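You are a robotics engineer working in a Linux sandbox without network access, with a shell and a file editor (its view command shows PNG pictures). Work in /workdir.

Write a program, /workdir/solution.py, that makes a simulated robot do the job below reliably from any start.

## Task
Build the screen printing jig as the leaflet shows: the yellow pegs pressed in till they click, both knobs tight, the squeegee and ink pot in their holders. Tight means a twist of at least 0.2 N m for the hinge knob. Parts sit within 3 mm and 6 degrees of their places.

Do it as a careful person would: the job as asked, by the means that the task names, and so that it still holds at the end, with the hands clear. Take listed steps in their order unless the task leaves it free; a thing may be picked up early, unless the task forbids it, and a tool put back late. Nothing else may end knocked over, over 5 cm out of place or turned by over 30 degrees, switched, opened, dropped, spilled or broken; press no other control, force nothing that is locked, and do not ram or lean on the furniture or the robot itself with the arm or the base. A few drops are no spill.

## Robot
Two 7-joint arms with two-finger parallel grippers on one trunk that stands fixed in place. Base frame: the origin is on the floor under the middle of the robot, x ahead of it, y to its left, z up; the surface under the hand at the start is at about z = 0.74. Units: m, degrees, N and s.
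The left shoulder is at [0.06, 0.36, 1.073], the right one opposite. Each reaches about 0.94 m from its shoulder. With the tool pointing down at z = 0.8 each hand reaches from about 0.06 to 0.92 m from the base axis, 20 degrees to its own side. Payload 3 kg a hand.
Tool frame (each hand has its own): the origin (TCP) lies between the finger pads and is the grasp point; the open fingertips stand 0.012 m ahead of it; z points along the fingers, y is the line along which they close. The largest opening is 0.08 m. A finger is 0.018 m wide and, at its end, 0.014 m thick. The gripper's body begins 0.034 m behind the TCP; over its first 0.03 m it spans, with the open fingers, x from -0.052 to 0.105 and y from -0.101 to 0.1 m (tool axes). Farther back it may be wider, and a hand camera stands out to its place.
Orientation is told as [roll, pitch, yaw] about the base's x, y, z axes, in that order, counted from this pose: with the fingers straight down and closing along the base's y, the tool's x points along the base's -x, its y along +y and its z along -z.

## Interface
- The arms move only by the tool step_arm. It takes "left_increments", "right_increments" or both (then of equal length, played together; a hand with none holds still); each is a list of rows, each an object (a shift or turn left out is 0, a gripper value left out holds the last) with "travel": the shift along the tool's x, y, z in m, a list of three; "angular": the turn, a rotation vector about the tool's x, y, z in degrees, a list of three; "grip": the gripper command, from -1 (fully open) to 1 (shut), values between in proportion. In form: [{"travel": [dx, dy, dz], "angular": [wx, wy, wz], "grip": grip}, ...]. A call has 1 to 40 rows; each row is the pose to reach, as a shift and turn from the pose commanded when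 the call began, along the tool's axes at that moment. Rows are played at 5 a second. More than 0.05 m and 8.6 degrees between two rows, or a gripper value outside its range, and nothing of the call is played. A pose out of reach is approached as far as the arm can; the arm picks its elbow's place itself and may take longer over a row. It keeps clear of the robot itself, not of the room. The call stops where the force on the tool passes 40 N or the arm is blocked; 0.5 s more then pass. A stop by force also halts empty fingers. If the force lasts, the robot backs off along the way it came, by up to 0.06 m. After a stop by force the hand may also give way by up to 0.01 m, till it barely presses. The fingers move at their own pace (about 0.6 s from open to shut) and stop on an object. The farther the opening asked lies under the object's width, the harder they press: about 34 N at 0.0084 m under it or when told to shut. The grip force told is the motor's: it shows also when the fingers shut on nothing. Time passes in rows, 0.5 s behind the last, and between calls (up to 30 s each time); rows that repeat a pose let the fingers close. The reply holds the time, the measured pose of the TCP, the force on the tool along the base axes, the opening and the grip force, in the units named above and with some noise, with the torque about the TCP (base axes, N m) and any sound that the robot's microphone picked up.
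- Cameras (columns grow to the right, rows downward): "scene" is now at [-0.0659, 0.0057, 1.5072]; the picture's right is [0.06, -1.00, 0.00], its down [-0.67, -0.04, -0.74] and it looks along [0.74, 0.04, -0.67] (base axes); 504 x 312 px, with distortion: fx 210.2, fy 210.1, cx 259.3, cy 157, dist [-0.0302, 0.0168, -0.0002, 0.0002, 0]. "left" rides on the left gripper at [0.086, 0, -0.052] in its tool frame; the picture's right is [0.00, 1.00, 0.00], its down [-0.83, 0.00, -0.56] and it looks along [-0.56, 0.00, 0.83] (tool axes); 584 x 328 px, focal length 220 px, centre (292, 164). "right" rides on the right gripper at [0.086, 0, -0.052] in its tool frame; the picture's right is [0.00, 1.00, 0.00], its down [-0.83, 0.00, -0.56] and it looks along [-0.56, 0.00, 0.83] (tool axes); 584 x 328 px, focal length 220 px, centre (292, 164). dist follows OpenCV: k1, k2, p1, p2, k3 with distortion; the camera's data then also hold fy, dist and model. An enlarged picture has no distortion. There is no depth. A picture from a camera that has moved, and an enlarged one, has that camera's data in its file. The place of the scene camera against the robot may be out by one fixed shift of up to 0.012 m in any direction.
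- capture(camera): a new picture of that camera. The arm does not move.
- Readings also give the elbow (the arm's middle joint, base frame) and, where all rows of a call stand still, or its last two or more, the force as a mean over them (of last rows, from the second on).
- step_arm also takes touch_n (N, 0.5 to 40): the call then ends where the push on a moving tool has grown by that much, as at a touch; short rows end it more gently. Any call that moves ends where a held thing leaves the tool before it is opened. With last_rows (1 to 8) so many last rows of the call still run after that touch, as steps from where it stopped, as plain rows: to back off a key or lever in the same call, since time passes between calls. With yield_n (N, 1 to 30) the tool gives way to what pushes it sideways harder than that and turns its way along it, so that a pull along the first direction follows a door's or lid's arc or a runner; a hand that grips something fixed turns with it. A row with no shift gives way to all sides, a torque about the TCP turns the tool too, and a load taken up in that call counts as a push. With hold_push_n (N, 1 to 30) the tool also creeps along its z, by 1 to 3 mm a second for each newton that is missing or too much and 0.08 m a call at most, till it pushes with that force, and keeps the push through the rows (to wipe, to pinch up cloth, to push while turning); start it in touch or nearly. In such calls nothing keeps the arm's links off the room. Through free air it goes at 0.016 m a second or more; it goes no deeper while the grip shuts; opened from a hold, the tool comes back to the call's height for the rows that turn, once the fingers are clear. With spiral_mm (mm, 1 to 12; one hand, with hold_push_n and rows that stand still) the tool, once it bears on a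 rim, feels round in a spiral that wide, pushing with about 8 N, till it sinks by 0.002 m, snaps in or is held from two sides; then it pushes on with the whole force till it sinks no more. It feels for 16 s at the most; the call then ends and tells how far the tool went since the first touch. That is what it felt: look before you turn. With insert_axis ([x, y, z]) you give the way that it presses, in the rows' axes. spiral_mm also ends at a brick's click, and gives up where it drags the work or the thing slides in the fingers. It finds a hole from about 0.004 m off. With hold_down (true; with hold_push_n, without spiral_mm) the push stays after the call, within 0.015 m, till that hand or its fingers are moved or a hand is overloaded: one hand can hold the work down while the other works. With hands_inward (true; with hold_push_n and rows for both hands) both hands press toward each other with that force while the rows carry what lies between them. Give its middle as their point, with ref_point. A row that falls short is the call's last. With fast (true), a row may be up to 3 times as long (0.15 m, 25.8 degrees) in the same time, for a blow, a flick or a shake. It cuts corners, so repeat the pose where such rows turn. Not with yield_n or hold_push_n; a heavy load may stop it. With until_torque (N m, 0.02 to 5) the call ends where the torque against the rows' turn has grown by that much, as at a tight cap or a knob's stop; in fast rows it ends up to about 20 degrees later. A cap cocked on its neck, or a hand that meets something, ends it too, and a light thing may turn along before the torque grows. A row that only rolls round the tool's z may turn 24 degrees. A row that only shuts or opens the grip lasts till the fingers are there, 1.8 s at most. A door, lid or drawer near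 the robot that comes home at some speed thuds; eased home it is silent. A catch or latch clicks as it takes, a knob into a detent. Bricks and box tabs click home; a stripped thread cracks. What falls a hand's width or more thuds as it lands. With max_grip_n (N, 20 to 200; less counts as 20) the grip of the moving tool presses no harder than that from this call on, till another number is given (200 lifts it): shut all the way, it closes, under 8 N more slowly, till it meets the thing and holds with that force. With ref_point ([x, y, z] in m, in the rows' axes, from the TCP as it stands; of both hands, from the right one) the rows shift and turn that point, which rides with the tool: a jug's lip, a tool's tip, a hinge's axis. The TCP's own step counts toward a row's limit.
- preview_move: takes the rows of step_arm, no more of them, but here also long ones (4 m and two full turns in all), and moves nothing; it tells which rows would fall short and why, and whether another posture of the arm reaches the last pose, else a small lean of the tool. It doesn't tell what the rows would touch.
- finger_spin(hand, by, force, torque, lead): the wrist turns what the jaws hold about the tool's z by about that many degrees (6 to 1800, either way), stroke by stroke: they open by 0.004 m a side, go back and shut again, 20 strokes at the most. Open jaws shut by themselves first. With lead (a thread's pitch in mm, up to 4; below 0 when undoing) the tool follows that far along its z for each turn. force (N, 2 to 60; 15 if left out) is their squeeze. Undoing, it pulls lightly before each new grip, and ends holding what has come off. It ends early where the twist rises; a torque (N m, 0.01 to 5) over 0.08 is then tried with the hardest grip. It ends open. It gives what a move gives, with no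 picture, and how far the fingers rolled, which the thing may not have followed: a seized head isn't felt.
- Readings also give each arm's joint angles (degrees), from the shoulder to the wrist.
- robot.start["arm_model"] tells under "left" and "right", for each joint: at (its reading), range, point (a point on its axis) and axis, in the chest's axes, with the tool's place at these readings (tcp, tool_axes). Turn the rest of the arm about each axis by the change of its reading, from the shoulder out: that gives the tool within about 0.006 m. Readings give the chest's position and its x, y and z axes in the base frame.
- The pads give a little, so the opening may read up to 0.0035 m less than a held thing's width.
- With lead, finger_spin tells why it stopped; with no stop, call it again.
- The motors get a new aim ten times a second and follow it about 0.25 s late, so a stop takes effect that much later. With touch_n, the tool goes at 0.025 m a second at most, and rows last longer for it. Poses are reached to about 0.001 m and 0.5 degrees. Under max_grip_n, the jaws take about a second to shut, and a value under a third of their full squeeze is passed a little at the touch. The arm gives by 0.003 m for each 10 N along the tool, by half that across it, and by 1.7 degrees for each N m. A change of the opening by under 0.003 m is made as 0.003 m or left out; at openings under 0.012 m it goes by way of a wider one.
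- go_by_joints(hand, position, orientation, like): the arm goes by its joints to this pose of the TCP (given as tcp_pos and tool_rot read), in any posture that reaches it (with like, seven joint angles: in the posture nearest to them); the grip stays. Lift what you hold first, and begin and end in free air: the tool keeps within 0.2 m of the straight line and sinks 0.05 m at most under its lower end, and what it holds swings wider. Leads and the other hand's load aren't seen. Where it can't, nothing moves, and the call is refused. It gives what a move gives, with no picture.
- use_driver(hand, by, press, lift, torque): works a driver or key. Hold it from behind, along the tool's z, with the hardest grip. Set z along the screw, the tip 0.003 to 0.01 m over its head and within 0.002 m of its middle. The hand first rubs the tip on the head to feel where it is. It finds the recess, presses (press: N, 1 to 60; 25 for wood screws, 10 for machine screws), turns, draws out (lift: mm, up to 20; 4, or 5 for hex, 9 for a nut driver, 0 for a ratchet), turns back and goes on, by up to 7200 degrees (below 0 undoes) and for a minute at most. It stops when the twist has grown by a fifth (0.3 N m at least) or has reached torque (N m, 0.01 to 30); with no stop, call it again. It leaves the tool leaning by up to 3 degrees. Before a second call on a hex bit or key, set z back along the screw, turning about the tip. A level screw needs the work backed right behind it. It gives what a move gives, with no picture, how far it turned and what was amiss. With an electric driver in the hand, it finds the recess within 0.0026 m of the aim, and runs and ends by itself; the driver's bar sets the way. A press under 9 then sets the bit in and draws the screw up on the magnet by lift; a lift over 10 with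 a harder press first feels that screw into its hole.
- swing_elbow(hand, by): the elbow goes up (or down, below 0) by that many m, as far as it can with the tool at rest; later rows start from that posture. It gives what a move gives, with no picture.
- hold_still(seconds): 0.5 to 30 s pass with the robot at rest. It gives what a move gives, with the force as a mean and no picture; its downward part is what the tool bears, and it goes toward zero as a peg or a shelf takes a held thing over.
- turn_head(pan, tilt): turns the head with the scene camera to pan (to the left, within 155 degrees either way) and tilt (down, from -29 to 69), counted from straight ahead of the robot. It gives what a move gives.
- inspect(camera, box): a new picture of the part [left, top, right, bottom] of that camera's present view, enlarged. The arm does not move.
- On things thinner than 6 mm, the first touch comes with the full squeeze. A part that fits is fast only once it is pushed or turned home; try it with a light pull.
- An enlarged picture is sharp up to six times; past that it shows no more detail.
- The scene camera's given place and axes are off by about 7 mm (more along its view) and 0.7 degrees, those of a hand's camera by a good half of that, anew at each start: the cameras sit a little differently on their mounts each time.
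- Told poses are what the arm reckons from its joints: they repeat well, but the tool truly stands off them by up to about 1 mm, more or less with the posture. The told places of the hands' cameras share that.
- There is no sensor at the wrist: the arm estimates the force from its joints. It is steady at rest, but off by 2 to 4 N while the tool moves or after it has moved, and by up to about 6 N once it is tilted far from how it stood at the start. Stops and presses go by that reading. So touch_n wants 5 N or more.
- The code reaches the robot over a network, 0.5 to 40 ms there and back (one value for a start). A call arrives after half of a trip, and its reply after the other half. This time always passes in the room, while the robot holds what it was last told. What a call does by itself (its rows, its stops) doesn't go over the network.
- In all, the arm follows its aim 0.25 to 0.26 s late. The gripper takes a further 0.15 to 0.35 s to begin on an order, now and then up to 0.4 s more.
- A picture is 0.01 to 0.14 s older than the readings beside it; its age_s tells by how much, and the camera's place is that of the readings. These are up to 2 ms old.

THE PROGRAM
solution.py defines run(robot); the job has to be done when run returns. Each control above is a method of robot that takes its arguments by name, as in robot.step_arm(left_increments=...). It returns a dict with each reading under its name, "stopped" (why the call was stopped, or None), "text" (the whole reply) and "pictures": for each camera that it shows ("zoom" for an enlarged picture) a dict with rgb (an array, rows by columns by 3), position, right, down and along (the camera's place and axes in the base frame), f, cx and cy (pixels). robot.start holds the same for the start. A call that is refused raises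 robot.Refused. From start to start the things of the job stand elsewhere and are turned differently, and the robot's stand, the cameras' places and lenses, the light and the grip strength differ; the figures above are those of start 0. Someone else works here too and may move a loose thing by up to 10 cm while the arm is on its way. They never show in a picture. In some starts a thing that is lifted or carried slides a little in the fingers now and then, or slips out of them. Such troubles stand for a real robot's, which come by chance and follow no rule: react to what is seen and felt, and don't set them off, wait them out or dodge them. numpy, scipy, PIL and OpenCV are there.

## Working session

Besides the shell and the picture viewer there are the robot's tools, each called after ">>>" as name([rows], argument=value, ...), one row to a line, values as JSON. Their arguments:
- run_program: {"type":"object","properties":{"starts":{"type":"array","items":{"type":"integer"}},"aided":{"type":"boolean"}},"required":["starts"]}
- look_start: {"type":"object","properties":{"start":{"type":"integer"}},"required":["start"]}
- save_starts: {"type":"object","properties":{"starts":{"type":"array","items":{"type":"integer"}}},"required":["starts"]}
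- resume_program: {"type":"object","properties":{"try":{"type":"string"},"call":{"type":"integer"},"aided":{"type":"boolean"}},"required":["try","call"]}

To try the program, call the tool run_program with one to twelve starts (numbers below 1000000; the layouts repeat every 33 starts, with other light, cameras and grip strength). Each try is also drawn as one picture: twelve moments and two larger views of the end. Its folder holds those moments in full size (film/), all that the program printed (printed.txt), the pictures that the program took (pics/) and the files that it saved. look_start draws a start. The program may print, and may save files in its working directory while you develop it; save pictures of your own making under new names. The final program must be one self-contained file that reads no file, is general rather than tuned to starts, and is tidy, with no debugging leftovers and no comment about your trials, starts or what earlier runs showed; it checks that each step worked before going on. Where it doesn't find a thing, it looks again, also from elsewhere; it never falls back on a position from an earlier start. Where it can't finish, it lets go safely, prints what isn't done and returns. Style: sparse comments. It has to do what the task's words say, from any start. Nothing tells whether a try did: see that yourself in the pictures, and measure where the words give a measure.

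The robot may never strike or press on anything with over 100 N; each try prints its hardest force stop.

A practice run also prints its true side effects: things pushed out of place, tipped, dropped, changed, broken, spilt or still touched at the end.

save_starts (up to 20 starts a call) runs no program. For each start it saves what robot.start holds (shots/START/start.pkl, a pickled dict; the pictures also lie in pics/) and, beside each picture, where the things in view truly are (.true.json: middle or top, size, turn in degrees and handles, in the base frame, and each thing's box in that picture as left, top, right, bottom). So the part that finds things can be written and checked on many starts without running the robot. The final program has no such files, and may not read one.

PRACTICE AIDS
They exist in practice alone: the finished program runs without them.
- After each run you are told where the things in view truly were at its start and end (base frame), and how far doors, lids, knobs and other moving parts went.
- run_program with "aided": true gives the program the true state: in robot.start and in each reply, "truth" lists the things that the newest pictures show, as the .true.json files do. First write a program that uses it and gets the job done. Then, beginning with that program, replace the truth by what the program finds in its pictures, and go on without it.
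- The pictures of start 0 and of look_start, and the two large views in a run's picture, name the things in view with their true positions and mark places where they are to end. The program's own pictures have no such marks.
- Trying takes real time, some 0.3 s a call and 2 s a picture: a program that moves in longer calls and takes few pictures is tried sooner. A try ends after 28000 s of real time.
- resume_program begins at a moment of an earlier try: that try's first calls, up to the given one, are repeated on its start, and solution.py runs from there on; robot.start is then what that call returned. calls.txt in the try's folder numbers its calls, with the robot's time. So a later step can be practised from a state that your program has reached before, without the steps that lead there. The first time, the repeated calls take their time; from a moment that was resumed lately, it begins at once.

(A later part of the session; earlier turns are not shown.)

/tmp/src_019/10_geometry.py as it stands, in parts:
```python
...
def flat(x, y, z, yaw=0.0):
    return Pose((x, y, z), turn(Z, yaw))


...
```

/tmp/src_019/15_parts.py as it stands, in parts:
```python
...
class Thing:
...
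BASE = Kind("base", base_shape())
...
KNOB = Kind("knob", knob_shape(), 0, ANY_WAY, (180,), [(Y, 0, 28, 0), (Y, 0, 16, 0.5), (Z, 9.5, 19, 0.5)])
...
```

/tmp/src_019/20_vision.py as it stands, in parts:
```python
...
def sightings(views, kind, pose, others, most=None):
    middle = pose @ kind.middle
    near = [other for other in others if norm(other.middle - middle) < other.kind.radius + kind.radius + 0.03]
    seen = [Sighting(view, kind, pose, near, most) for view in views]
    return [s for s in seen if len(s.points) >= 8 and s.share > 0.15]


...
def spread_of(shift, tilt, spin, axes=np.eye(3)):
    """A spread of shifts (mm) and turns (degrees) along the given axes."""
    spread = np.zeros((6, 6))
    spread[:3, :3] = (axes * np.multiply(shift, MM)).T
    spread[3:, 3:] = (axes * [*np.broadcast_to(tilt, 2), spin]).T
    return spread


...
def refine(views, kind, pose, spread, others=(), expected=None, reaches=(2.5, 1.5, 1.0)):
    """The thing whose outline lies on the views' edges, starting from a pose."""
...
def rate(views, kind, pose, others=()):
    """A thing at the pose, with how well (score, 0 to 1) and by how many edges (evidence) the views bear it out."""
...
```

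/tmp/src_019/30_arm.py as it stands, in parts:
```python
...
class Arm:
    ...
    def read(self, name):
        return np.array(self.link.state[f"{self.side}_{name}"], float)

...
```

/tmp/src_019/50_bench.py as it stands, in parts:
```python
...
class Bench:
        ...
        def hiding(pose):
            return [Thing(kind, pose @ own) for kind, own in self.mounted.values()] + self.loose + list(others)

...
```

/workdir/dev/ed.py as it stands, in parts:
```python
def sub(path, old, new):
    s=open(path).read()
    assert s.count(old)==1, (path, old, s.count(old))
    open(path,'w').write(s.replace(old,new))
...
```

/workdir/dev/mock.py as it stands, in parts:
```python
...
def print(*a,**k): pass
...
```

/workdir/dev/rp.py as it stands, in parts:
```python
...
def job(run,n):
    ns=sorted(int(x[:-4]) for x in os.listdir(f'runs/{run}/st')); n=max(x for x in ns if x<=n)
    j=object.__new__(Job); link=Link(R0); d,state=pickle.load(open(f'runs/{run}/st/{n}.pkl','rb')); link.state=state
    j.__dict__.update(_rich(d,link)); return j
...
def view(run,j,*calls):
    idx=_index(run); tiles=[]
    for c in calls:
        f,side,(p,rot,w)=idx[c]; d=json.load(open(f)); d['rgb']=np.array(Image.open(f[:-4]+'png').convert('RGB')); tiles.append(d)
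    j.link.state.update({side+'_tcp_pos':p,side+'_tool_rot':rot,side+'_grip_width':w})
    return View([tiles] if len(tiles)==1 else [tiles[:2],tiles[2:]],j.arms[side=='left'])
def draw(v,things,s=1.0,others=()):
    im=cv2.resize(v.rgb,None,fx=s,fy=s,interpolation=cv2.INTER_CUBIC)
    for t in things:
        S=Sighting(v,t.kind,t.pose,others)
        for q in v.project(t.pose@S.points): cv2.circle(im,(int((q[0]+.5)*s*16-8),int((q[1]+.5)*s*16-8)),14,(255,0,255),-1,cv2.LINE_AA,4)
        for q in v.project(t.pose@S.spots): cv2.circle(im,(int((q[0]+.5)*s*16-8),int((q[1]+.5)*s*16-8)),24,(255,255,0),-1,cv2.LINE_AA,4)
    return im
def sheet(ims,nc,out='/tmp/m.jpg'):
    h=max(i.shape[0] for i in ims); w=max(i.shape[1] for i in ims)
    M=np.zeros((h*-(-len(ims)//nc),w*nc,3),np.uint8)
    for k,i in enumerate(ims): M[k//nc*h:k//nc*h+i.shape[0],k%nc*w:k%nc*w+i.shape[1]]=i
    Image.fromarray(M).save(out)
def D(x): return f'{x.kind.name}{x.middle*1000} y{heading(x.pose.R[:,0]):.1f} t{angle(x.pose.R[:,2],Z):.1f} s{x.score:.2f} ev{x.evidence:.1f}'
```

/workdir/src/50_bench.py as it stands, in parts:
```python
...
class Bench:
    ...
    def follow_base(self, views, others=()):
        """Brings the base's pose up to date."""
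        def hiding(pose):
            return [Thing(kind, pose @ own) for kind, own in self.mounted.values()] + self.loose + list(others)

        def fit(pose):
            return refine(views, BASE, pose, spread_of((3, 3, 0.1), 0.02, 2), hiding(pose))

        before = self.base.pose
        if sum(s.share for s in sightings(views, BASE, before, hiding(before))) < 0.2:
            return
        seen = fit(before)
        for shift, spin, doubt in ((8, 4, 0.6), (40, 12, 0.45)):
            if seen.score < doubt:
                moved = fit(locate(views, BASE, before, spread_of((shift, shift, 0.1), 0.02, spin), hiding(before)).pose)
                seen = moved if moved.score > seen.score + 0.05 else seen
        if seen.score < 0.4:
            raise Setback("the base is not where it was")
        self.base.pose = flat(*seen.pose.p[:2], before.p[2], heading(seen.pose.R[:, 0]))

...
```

```bash
cd /workdir; cat > /tmp/t1.py <<'E'
exec(open('dev/rp.py').read())
run='019_start48'
j=job(run,567)
os.system(f"grep -aE '^  \\[(56[3-7]|59[2-5])\\]' runs/{run}/log.txt | cut -c1-150")
ims=[]
for calls,kp in (((566,567),(764.5,-34.7,831.4)),((594,595),(764.4,-33.4,831.8))):
    vs=[view(run,j,c) for c in calls]
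    knob=Thing(KNOB,flat(*(np.array(kp)/1000-KNOB.middle),67))
    b=j.base.pose
    hid=[Thing(k,b@o) for k,o in j.mounted.values()]+[knob]
    for s in sightings(vs,BASE,b,hid): print('share',round(s.share,2),len(s.points),round(s.weights.sum(),1))
    for v in vs: print(' ',D(rate([v],BASE,b,hid)))
    print(D(rate(vs,BASE,b,hid)),'|',D(refine(vs,BASE,b,spread_of((3,3,.1),.02,2),hid)))
    ims+=[draw(v,[j.base],0.9,hid) for v in vs]
sheet(ims,2)
E
python3 /tmp/t1.py
```

```text
  [563] t1158(1.7) r step_a4  [ 626.6 -135.3  770.5] [ 0.2 -7.9 58.6] F [ 1.  -2.8 -3.3] T [ 0.25  0.01 -0.14] w26.6 g39 q21,37,1,116,13,21,-49 
  [564] t1159(1.6) r step_a3  [ 626.8 -135.1  790. ] [ 0.2 -7.9 58.6] F [ 0.8 -2.3 -4.2] T [ 0.28 -0.11 -0.24] w26.6 g39 q21,34,0,117,12,22,-48 
  [565] t1162(3.9) r step_a11  [764.2 -35.1 838.2] [-0.5 -7.4 67.3] F [-0.5 -1.5 -2.3] T [ 0.14 -0.26 -0.22] w26.6 g39 q24,55,1,70,6,49,-47 
  [566] inspect right (0.4)
  [567] inspect right (0.5)
  [592] t1211(1.6) r step_a3  [ 656.6 -123.8  790.2] [ 0.  -6.9 79.4] F [ 1.7 -0.6 -2. ] T [ 0.05  0.04 -0.2 ] w26.0 g39 q17,39,4,108,6,30,-65 
  [593] t1214(4.5) r step_a11  [764.3 -33.5 839. ] [ 0.2 -7.4 67.5] F [ 1.1 -2.6 -2.9] T [ 0.26  0.05 -0.12] w26.0 g40 q24,55,0,69,7,50,-48 
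  [594] inspect right (0.4)
  [595] inspect right (0.4)
share 0.2 100 48.5
  base[667.59  51.01 773.24] y-0.3 t0.0 s0.00 ev0.0
  base[667.59  51.01 773.24] y-0.3 t0.0 s0.38 ev10.5
base[667.59  51.01 773.24] y-0.3 t0.0 s0.38 ev10.5 | base[668.77  51.57 773.23] y-0.2 t0.0 s0.40 ev11.4
share 0.21 104 51.1
  base[667.59  51.01 773.24] y-0.3 t0.0 s0.00 ev0.0
  base[667.59  51.01 773.24] y-0.3 t0.0 s0.41 ev11.8
base[667.59  51.01 773.24] y-0.3 t0.0 s0.41 ev11.8 | base[668.56  51.13 773.23] y-0.3 t0.0 s0.38 ev9.7
```

View /tmp/m.jpg

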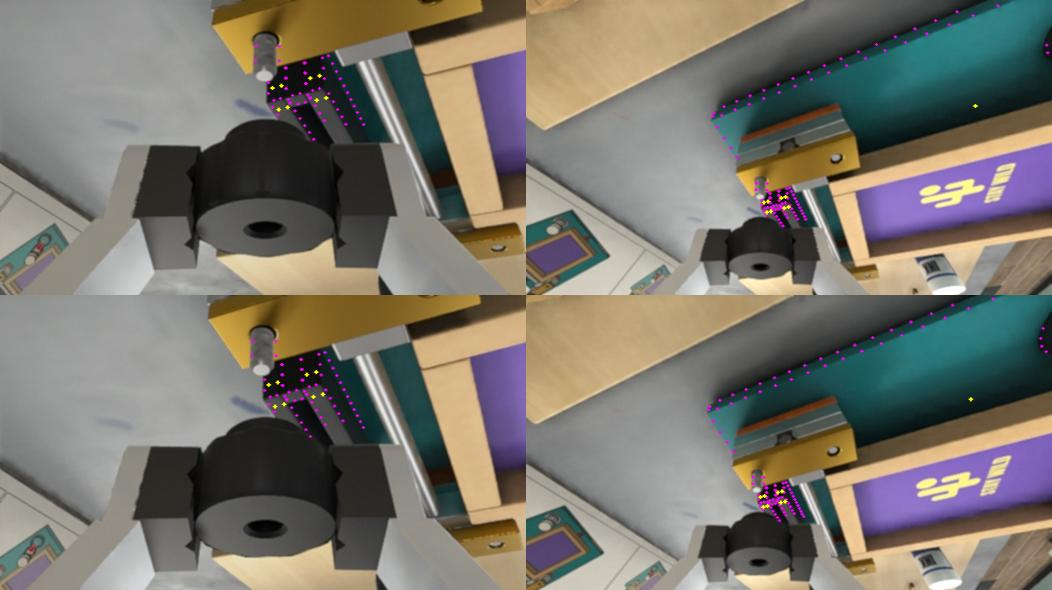

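```bash
cd /workdir; python3 - <<'E'
exec(open('dev/ed.py').read())
sub(B,"hiding(before))) < 0.2:","hiding(before))) < 0.3:")
E
cat dev/build.sh; cat src/10_geometry.py src/15_parts.py src/17_hand.py
```

```text
#!/bin/bash
# dev/build.sh [dev files]: development build ; dev/build.sh --final : clean build
cd /workdir
if [ "$1" == "--final" ]; then cat src/*.py | grep -v 'DEBUG' > solution.py
else cat src/*.py dev/trace.py "$@" dev/harness.py > solution.py; fi
python3 -m py_compile solution.py && python3 -m pyflakes solution.py 2>/dev/null
wc -l solution.py
"""Builds the screen printing jig with two arms and their hand cameras."""

import re
from contextlib import suppress
from functools import cached_property, lru_cache, partial
from itertools import islice

import cv2
import numpy as np
from scipy.spatial.transform import Rotation

MM = 0.001
X, Y, Z = np.eye(3)


class Setback(Exception):
    """A step did not work out."""


TROUBLES = Setback, ValueError, IndexError, cv2.error  # the last three come from a fit that has nothing to go on


# ---------------------------------------------------------------- geometry

def norm(v):
    return np.linalg.norm(v, axis=-1)


def unit(v):
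    v = np.asarray(v, float)
    return v / np.maximum(norm(v), 1e-12)[..., None]


def from_rotvec(v):
    return Rotation.from_rotvec(v, degrees=True).as_matrix()


def rotvec(R):
    return Rotation.from_matrix(R).as_rotvec(degrees=True)


def turn(axis, degrees):
    return from_rotvec(np.multiply.outer(degrees, unit(axis)))


def angle(a, b):
    return np.degrees(np.arccos(np.clip((unit(a) * unit(b)).sum(-1), -1, 1)))


def heading(v):
    return np.degrees(np.arctan2(v[..., 1], v[..., 0]))


def wrap(degrees, period=360):
    return (degrees + period / 2) % period - period / 2


def align(a, b):
    """The least rotation that takes direction a to direction b."""
    axis = np.cross(a, b)
    if norm(axis) < 1e-9:
        axis = np.cross(a, X if abs(unit(a)[0]) < 0.9 else Y)
    return turn(axis, angle(a, b))


def circle(radius, count=12):
    return turn(Z, np.arange(count) * 360 / count) @ X * radius


def grid(xs, ys, zs):
    return np.stack(np.meshgrid(xs, ys, zs, indexing="ij"), -1).reshape(-1, 3).astype(float)


def lattice(low, high, pitch):
    """Points from one corner of a box to the other, at most the pitch apart."""
    return grid(*[np.linspace(a, b, int(np.ceil((b - a) / pitch - 1e-6)) + 1) for a, b in zip(low, high)])


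def ramp(x, zero, one):
    return np.clip((x - zero) / (one - zero), 0, 1)


def beyond(v, limit):
    """The part of a vector that exceeds a length."""
    return unit(v) * max(norm(v) - limit, 0)


class Pose:
    """A rigid placement, or an array of them."""

    def __init__(self, p=(0, 0, 0), R=np.eye(3)):
        self.p, self.R = np.asarray(p, float), np.asarray(R, float)

    def __matmul__(self, other):
        if isinstance(other, Pose):
            return Pose(self.p + (self.R @ other.p[..., None])[..., 0], self.R @ other.R)
        return np.asarray(other, float) @ self.R.swapaxes(-1, -2) + (self.p[:, None] if self.p.ndim > 1 else self.p)

    def __getitem__(self, index):
        return Pose(self.p[index], self.R[index])

    def __len__(self):
        return len(self.p)

    def inv(self):
        back = self.R.swapaxes(-1, -2)
        return Pose(-(back @ self.p[..., None])[..., 0], back)

    def moved(self, shift):
        return Pose(self.p + shift, self.R)

    def raised(self, height):
        return self.moved(height * Z)

    def turned(self, R, about):
        return Pose(about + (R @ (self.p - about)[..., None])[..., 0], R @ self.R)


def flat(x, y, z, yaw=0.0):
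    return Pose((x, y, z), turn(Z, yaw))


def stack(poses):
    return Pose([pose.p for pose in poses], [pose.R for pose in poses])


def spins(degrees):
    return Pose(np.zeros((len(degrees), 3)), turn(Z, degrees))


class Shape:
    """Boxes and rods (given in mm), with the edges and the coloured spots that a camera can see of them."""

    def __init__(self, pitch=3.0):
        self.pitch = pitch
        self.boxes, self.rods = [], []
        self.edges = np.zeros((0, 12))  # centre of the rounding, tangent, outward, radius, side, weight
        self.spots, self.colours = np.zeros((0, 6)), np.zeros(0, int)

    def _edge(self, centre, tangent, outward, radius, side, weight):
        n = len(centre)
        columns = [centre * MM] + [np.broadcast_to(v, (n, 3)) for v in (tangent, outward)]
        columns += [np.full((n, 1), v) for v in (radius * MM, side, weight)]
        if weight:
            self.edges = np.vstack([self.edges, np.hstack(columns)])

    def _stations(self, low, high):
        n = int(np.clip(round((high - low) / self.pitch), 2, 24))
        return low + (high - low) * (np.arange(n) + 0.7) / (n + 0.4)

    def paint(self, colour, points, normals=Z):
        if colour is not None:
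            points = np.asarray(points, float) * MM
            self.spots = np.vstack([self.spots, np.hstack([points, np.broadcast_to(normals, points.shape)])])
            self.colours = np.r_[self.colours, [colour] * len(points)]
        return self

    def box(self, xs, ys, zs, colour=None, bevel=0.5, weight=1.0):
        span = np.sort([xs, ys, zs], axis=1).astype(float)
        self.boxes.append((span.T * MM, bevel * MM))
        for k in range(3):
            i, j = (k + 1) % 3, (k + 2) % 3
            along = self._stations(span[k, 0] + bevel, span[k, 1] - bevel)
            for a in (0, 1):
                for b in (0, 1):
                    outward = np.zeros(3)
                    outward[[i, j]] = 2 * a - 1, 2 * b - 1
                    centre = np.zeros((len(along), 3))
                    centre[:, k], centre[:, i], centre[:, j] = along, span[i, a], span[j, b]
                    self._edge(centre - bevel * outward, np.eye(3)[k], unit(outward), bevel, 0, weight)
                inner = [low + (high - low) * np.array([0.25, 0.75] if high - low < 40 else [0.07, 0.36, 0.64, 0.93])
                         for low, high in span]
                inner[k] = span[k, a]
                self.paint(colour, grid(*inner), np.eye(3)[k] * (2 * a - 1))
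        return self

    def rim(self, centre, radius, weight=1.0, axis=Z, facing=0, bevel=0.0):
        radial = circle(1, int(np.clip(2 * np.pi * radius / self.pitch, 16, 36))) @ align(Z, axis).T
        centres = np.array(centre) + (radius - bevel) * radial - bevel * facing * axis
        self._edge(centres, np.cross(axis, radial), unit(radial + facing * axis), bevel, 0, weight)
        return self

    def rod(self, start, end, radius, colour=None, bevel=0.5, weight=1.0, ends=(-1, 1)):
        start, end = np.array(start, float), np.array(end, float)
        axis, length = unit(end - start), norm(end - start)
        self.rods.append((start * MM, axis, length * MM, radius * MM, bevel * MM))
        centres = start + np.outer(self._stations(bevel, length - bevel), axis)
        radial = circle(1, 8) @ align(Z, axis).T
        for side in (-1, 1):
            self._edge(centres, axis, np.zeros(3), radius, side, weight)
            self.paint(colour, (start + end) / 2 + side * 0.22 * length * axis + radius * radial, radial)
        for facing in ends:
            centre = end if facing > 0 else start
            self.rim(centre, radius, weight, axis, facing, bevel).paint(colour, centre + 0.6 * radius * radial, facing * axis)
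        return self

    def hides(self, points, eye, grow=None):
        """Which of the points lie in or behind a solid, seen from the eye."""
        ray = eye - points
        ray[np.abs(ray) < 1e-9] = 1e-9
        hidden = np.zeros(len(points), bool)
        for span, bevel in self.boxes:
            inset = 0.15 * MM + 0.4 * bevel if grow is None else -grow
            a, b = (span[0] + inset - points) / ray, (span[1] - inset - points) / ray
            enter, leave = np.minimum(a, b).max(1), np.maximum(a, b).min(1)
            hidden |= (leave > np.maximum(enter, 0)) & (enter < 1)
        for start, axis, length, radius, bevel in self.rods:
            inset = 0.15 * MM + 0.4 * bevel if grow is None else -grow
            offset = points - start
            h, dh = offset @ axis, ray @ axis + 1e-12
            o, d = offset - np.outer(h, axis), ray - np.outer(dh, axis)
            dd, od = (d * d).sum(1) + 1e-15, (o * d).sum(1)
            gap = od ** 2 - dd * ((o * o).sum(1) - (radius - inset) ** 2)
            root = np.sqrt(np.maximum(gap, 0))
            a, b = (inset - h) / dh, (length - inset - h) / dh
            enter = np.maximum((-od - root) / dd, np.minimum(a, b))
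            leave = np.minimum((-od + root) / dd, np.maximum(a, b))
            hidden |= (gap > 0) & (leave > np.maximum(enter, 0)) & (enter < 1)
        return hidden

    def holds(self, points, grow):
        inside = np.zeros(points.shape[:-1], bool)
        for span, _ in self.boxes:
            inside |= ((points > span[0] - grow) & (points < span[1] + grow)).all(-1)
        for start, axis, length, radius, _ in self.rods:
            h = (points - start) @ axis
            inside |= (h > -grow) & (h < length + grow) & (norm(points - start - h[..., None] * axis) < radius + grow)
        return inside

    def outline(self, eye, most=None):
        """The edge points that the eye sees, their tangents and their weights."""
        edges = self.edges if most is None else self.edges[::-(-len(self.edges) // most)]
        centre, tangent, outward = edges[:, 0:3], edges[:, 3:6], edges[:, 6:9]
        radius, side, weight = edges[:, 9:].T
        normal = unit(np.cross(tangent, centre - eye))
        lean = (normal * outward).sum(1)
        normal *= np.where(side != 0, side, np.sign(lean))[:, None]
        crease = (side == 0) & (np.abs(lean) < 0.7) & (radius > 0)
        normal[crease] = outward[crease]
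        points = centre + radius[:, None] * normal
        weight = weight * np.where(crease, np.where(radius > 1.5 * MM, 0, 0.4), 1) * ~self.hides(points, eye)
        return points[weight > 0], tangent[weight > 0], weight[weight > 0]

    def patches(self, eye, up):
        """The lit coloured spots that the eye sees, and their colours."""
        points, normals = self.spots[:, :3], self.spots[:, 3:]
        seen = ((unit(eye - points) * normals).sum(1) > 0.3) & (normals @ up > -0.3)
        seen &= (normals @ up > 0.6) | ~np.isin(self.colours, MIRRORING)
        seen[seen] = ~self.hides(points[seen] + 0.3 * MM * normals[seen], eye, 0)
        return points[seen], self.colours[seen]

    def hulls(self):
        """The corner points of each solid."""
        for span, _ in self.boxes:
            yield grid(*span.T)
        for start, axis, length, radius, _ in self.rods:
            ring = start + circle(radius) @ align(Z, axis).T
            yield np.vstack([ring, ring + length * axis])

    def skin(self, pitch):
        """Points on the surface."""
        points = []
        for span, _ in self.boxes:
            points += [lattice(np.where(axis, face, span[0]), np.where(axis, face, span[1]), pitch)
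                       for axis in np.eye(3) for face in span]
        for start, axis, length, radius, _ in self.rods:
            ring = circle(radius, int(2 * np.pi * radius / pitch) + 4) @ align(Z, axis).T
            points += [start + ring + h * axis for h in np.linspace(0, length, int(length / pitch) + 2)]
            points += [start + share * ring + h * axis for h in (0, length) for share in (0.2, 0.6)]
        points = np.unique(np.vstack(points).round(5), axis=0)
        return points[~self.holds(points, -0.1 * MM)]


# ---------------------------------------------------------------- the things of the job (mm)

YELLOW, RED, ORANGE, BRASS, STEEL, BLACK, DARK, WHITE, BLUE, GREEN, PURPLE, TEAL, WOOD = range(13)
MIRRORING = (BRASS, STEEL)
UPRIGHT, ON_SIDE, OVERTURNED = turn(X, np.array([0, 90, 180]))
BASE_HEIGHT = 15 * MM
TRAY_HEIGHT = 8.3 * MM
TRAY_TO_EDGE = 215 * MM  # from a tray's middle to the table's near edge
SAFE_OVERHANG = 17 * MM  # the base's feet are then still on the table


class Kind:
    """A shape with its symmetry about z (0: round), the ways it can lie, the rolls about x that look alike,
    and its pinches: closing axis, middle along that axis, width and cost."""

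    def __init__(self, name, shape, period=360, lies=(UPRIGHT,), twins=(), pinches=()):
        self.name, self.shape, self.period, self.lies, self.twins, self.pinches = name, shape, period, lies, twins, pinches
        self.corners = np.vstack(list(shape.hulls()))
        self.middle = (self.corners.min(0) + self.corners.max(0)) / 2
        self.radius = norm(self.corners - self.middle).max()
        self.tolerance = max(self.radius / 14, MM)
        self.colours = set(shape.colours[:1]) | set(shape.colours) - {BLACK, DARK, STEEL}
        self.likenesses = spins(np.arange(0, 360, period or 22.5))

    @cached_property
    def core(self):
        inside = grid(*np.linspace(self.corners.min(0), self.corners.max(0), 15)[1:-1].T)
        return inside[self.shape.holds(inside, 0)]

    @cached_property
    def skin(self):
        return self.shape.skin(max(self.radius / 14, 3 * MM))


class Thing:
    def __init__(self, kind, pose, score=1.0, evidence=0.0):
        self.kind, self.pose, self.score, self.evidence = kind, pose, score, evidence
        self.tries = 0  # at picking it up

    @property
    def middle(self):
        return self.pose @ self.kind.middle

    @property
    def corners(self):
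        return self.pose @ self.kind.corners


class Seat:
    """Where a part belongs on the base, and from how far above that it has to come straight down."""

    def __init__(self, x, y, z, entry, yaw=0):
        self.pose, self.entry = flat(x * MM, y * MM, z * MM, yaw), entry * MM
        self.drop = min(0.4 * self.entry, 6 * MM)  # from this high it may be let go


def add_slot(shape, x, y, colour):
    for side in (-1, 1):
        shape.box(x + side * np.array([3.75, 10.75]), (y - 41.7, y + 41.7), (0, 22), colour, weight=0.7)
        shape.box((x - 3.75, x + 3.75), y + side * np.array([36, 41.7]), (0, 22), weight=0.3)
    return shape


def base_shape():
    shape = Shape(5).box((-120, 120), (-115, 115), (-12, 0), weight=0.8).paint(TEAL, grid((-110, -35, 40, 110), (-60, 60, 105), 0))
    add_slot(shape, 105, 0, BLACK).paint(BLACK, circle(18.4, 8) + (-80, -91, 8))
    shape.rod((-80, -91, 0), (-80, -91, 8), 19.8, bevel=1, weight=0.6)
    for x, y in ((17, 36.5), (-63, 36.5), (-88.5, 0), (-108, 0)):
        shape.rim((x, y, 0), 3.45)
    for x in (15, -60):
        shape.rod((x, 0, 0), (x, 0, 7.5), 3.9, weight=0)
    for y in (-85, 85):
        shape.rod((53, y, 0), (53, y, 35), 3, weight=0.3, ends=()).rod((97, y, 0), (97, y, 48), 3, weight=0.3, ends=())
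    return shape


def stud_shape(radius, length, colour):
    return Shape(2).rod((0, 0, 0), (0, 0, 9), 3.5, colour, 1, ends=(-1,)).rod((0, 0, 9), (0, 0, 9 + length), radius, colour, 0.7)


def bar_shape(height, colour):
    shape = Shape()
    if colour == STEEL:
        shape.box((-33, 33), (-11, 11), (0, 11), weight=0.5).paint(STEEL, grid((-28, -12, 12, 28), (-6, 6), 0), -Z)
        shape.box((-33, -6.5), (-11, 11), (11, height), STEEL).box((6.5, 33), (-11, 11), (11, height), STEEL)
        for z, normal in ((0, -Z), (height, Z)):
            shape.paint(DARK, grid((-23, -21, 21, 23), (-1, 1), z), normal)
    else:
        shape.box((-33, 33), (-11, 11), (0, height), colour)
    for centre in grid((-22, 22), 0, (0, height)):
        shape.rim(centre, 3.5)
    return shape


def knob_shape():
    shape = Shape(2.5).rod((0, 0, 0), (0, 0, 7), 8, BLACK, ends=(-1,), weight=0.6).rod((0, 0, 7), (0, 0, 19), 14.2, BLACK, 1)
    return shape.rim((0, 0, 19), 3.3).rim((0, 0, 0), 3.3)


def platen_shape():
    return Shape(4).box((-57, 57), (-28, 28), (0, 10), weight=0.5).box((-57, 57), (-28, 28), (10, 14), WHITE)


def screen_shape():
    shape = Shape(6).box((-176, -29), (-51, 51), (1, 2), weight=0).paint(PURPLE, grid((-160, -130, -75, -45), (-34, 34), 2))
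    for xs in ((-190, -176), (-29, -15)):
        shape.box(xs, (-65, 65), (0, 16))
    for side in (-1, 1):
        shape.box((-176, -29), (51 * side, 65 * side), (0, 16)).box((-15, 7), (60 * side, 72 * side), (2, 13), weight=0.6)
    return shape.rod((0, -95, 7), (0, 95, 7), 4).paint(STEEL, grid(0, (-40, -20, 20, 40), 11))


def squeegee_shape():
    shape = Shape(3.5).box((-35, 35), (-3, 3), (0, 20), GREEN, 1.2).box((-36, 36), (-9, 9), (19.8, 55), WOOD, 4.1)
    return shape.paint(WOOD, grid((-24, -12, 0, 12, 24), (-2, 2), 55))


def pot_shape():
    shape = Shape().rod((0, 0, 0), (0, 0, 32), 16, bevel=1, ends=(-1,)).rod((0, 0, 32), (0, 0, 44), 16.5, WHITE, 1)
    return shape.paint(BLUE, circle(16) + 4 * Z, circle(1)).paint(BLUE, circle(9, 8), -Z)


def tray_shape(rests, rack):
    shape = Shape(5).box((-164.7, 164.7), (-144.7, 144.7), (-8.3, 0)).paint(WOOD, grid((-150, -60, 60, 150), (-130, 0, 130), 0))
    for x, y, _ in grid((-140, -91), rests, 0):
        shape.box((x - 2.5, x + 2.5), (y - 13.3, y + 13.3), (0, 8))
    if rack:
        add_slot(shape.box((-33, -7), (-58, 128), (0, 12)), 70, 60, None)
        for y in (-40, 10, 60, 110):
            shape.rim((-20, y, 12), 4)
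    return shape


def leaflet_room():
    shape = Shape(99)
    for k in range(9):
        shape.box((17 * k, 200), (-340, 340), (0, 30 * k + 30))
    return shape


def bar_pinches(height):
    return (Y, 0, 22, 0), (X, 0, 66, 0.7), (Z, height / 2, height, 0.5)


def stud_pinches(radius, length):
    return (Y, 0, 2 * radius, 0), (Y, 0, 7, 0.2), (Z, (9 + length) / 2, 9 + length, 0.5)


ANY_WAY = UPRIGHT, ON_SIDE, OVERTURNED
BASE = Kind("base", base_shape())
PEG = Kind("peg", stud_shape(7, 15, YELLOW), 0, ANY_WAY, (180,), stud_pinches(7, 15))
BUMPER = Kind("bumper", stud_shape(8, 17, RED), 0, ANY_WAY, (180,), stud_pinches(8, 17))
PLATEN = Kind("platen", platen_shape(), 180, pinches=[(Y, 0, 56, 0)])
SHIM = Kind("shim", bar_shape(8, ORANGE), 180, ANY_WAY[:2], pinches=bar_pinches(8))
BLOCK = Kind("block", bar_shape(22, STEEL), 180, ANY_WAY, (90, 180, 270), bar_pinches(22))
SCREEN = Kind("screen", screen_shape(), pinches=[(Y, 58, 14, 0), (Y, -58, 14, 0), (X, -22, 14, 0.3), (X, -183, 14, 0.5)])
KEEPER = Kind("keeper", bar_shape(6, BRASS), 180, ANY_WAY[:2], pinches=bar_pinches(6))
KNOB = Kind("knob", knob_shape(), 0, ANY_WAY, (180,), [(Y, 0, 28, 0), (Y, 0, 16, 0.5), (Z, 9.5, 19, 0.5)])
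POT = Kind("ink pot", pot_shape(), 0, ANY_WAY, (180,), [(Y, 0, 32.4, 0), (Z, 22, 44, 0.5)])
SQUEEGEE = Kind("squeegee", squeegee_shape(), 180, ANY_WAY, pinches=[(Y, 0, 18, 0), (X, 0, 72, 0.7)])
PARTS = SCREEN, PLATEN, POT, SHIM, KEEPER, PEG, BUMPER, KNOB, SQUEEGEE, BLOCK

TRAYS = {"left": Kind("tray", tray_shape((8, 114), False)), "right": Kind("tray", tray_shape((-56, 50), True))}
STOCK = {"left": [SCREEN, POT, SHIM, KEEPER, KNOB, BLOCK],
         "right": [PLATEN, SHIM, KEEPER, PEG, PEG, PEG, BUMPER, KNOB, SQUEEGEE, BLOCK]}
BIN_RIM = Kind("rim", Shape(8).box((-150, 150), (0, 4), (-1, 0)))
BIN = Kind("bin", Shape(99).box((-200, 320), (-2, 70), (-60, 1)).box((-200, 320), (70, 330), (-60, 60)))
BEHIND_TRAYS = Kind("leaflet", leaflet_room())

STEPS = {
    PEG: [Seat(17, 36.5, -9, 9), Seat(-63, 36.5, -9, 9), Seat(-88.5, 0, -9, 9)],
    BUMPER: [Seat(-108, 0, -9, 9)],
    PLATEN: [Seat(-22.5, 0, 0, 8)],
    SHIM: [Seat(75, y, 0, 48) for y in (-85, 85)],
    BLOCK: [Seat(75, y, 8, 40) for y in (-85, 85)],
    SCREEN: [Seat(75, 0, 16, 11)],
    KEEPER: [Seat(75, y, 30, 18) for y in (-85, 85)],
    KNOB: [Seat(97, y, 42, 6) for y in (-85, 85)],
    POT: [Seat(-80, -91, 0, 8)],
    SQUEEGEE: [Seat(105, 0, 2, 20, 90)],
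}
KNOB_TRAVEL, KNOB_TORQUE = 6 * MM, 0.35
PUSH_FITS, FIRM_PUSH, LIGHT_PUSH = (PEG, BUMPER), 31, 14
PINS = np.array([(15, 0, 0), (-60, 0, 0)]) * MM


# ---------------------------------------------------------------- the hand (tool frame, mm)

WIDE_OPEN = 0.08
FINGER_LENGTH = 12 * MM
PAD_MIDDLE, PAD_HALF = 3.3 * MM, 8.5 * MM


@lru_cache(maxsize=64)
def fingers(width, gap=0.0):
    """The room that the fingers sweep between a width and a gap more on each side."""
    shape = Shape(99)
    for side in (-1, 1):
        for inner, outer, zs in ((0, 14.5, (-5.5, 12)), (2, 20, (-14, -5.5)), (2, 26, (-35, -14))):
            shape.box((-9, 9), side * (width / MM / 2 + np.array([inner, outer + gap / MM])), zs, weight=0)
    return Kind("fingers", shape)


def body_shape():
    shape = Shape(99).box((-20, 20), (-101, 101), (-48, -34.5)).box((-30, 30), (-101, 101), (-100, -48))
    shape.box((-52, -30), (-16, 16), (-82, -45)).box((30, 74), (-25, 25), (-90, -58))
    for xs, z in (((74, 97), -49), ((97, 106), -54), ((106, 115), -64)):
        shape.box(xs, (-25, 25), (-90, z))
    return shape


BODY = Kind("hand", body_shape())
BODY_POINTS = BODY.shape.skin(10 * MM)
BODY_POINTS = np.vstack([BODY_POINTS[BODY_POINTS[:, 2] > -0.085], *(circle(0.05) - z * Z for z in (0.12, 0.16, 0.2, 0.24))])


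@lru_cache(maxsize=64)
def finger_points(width, gap):
    """Points on the fingers, those of the tips first."""
    points = fingers(width, gap).shape.skin(4.6 * MM)
    points = points[points[:, 2] > -0.024]
    return points[np.argsort(-points[:, 2])]
```

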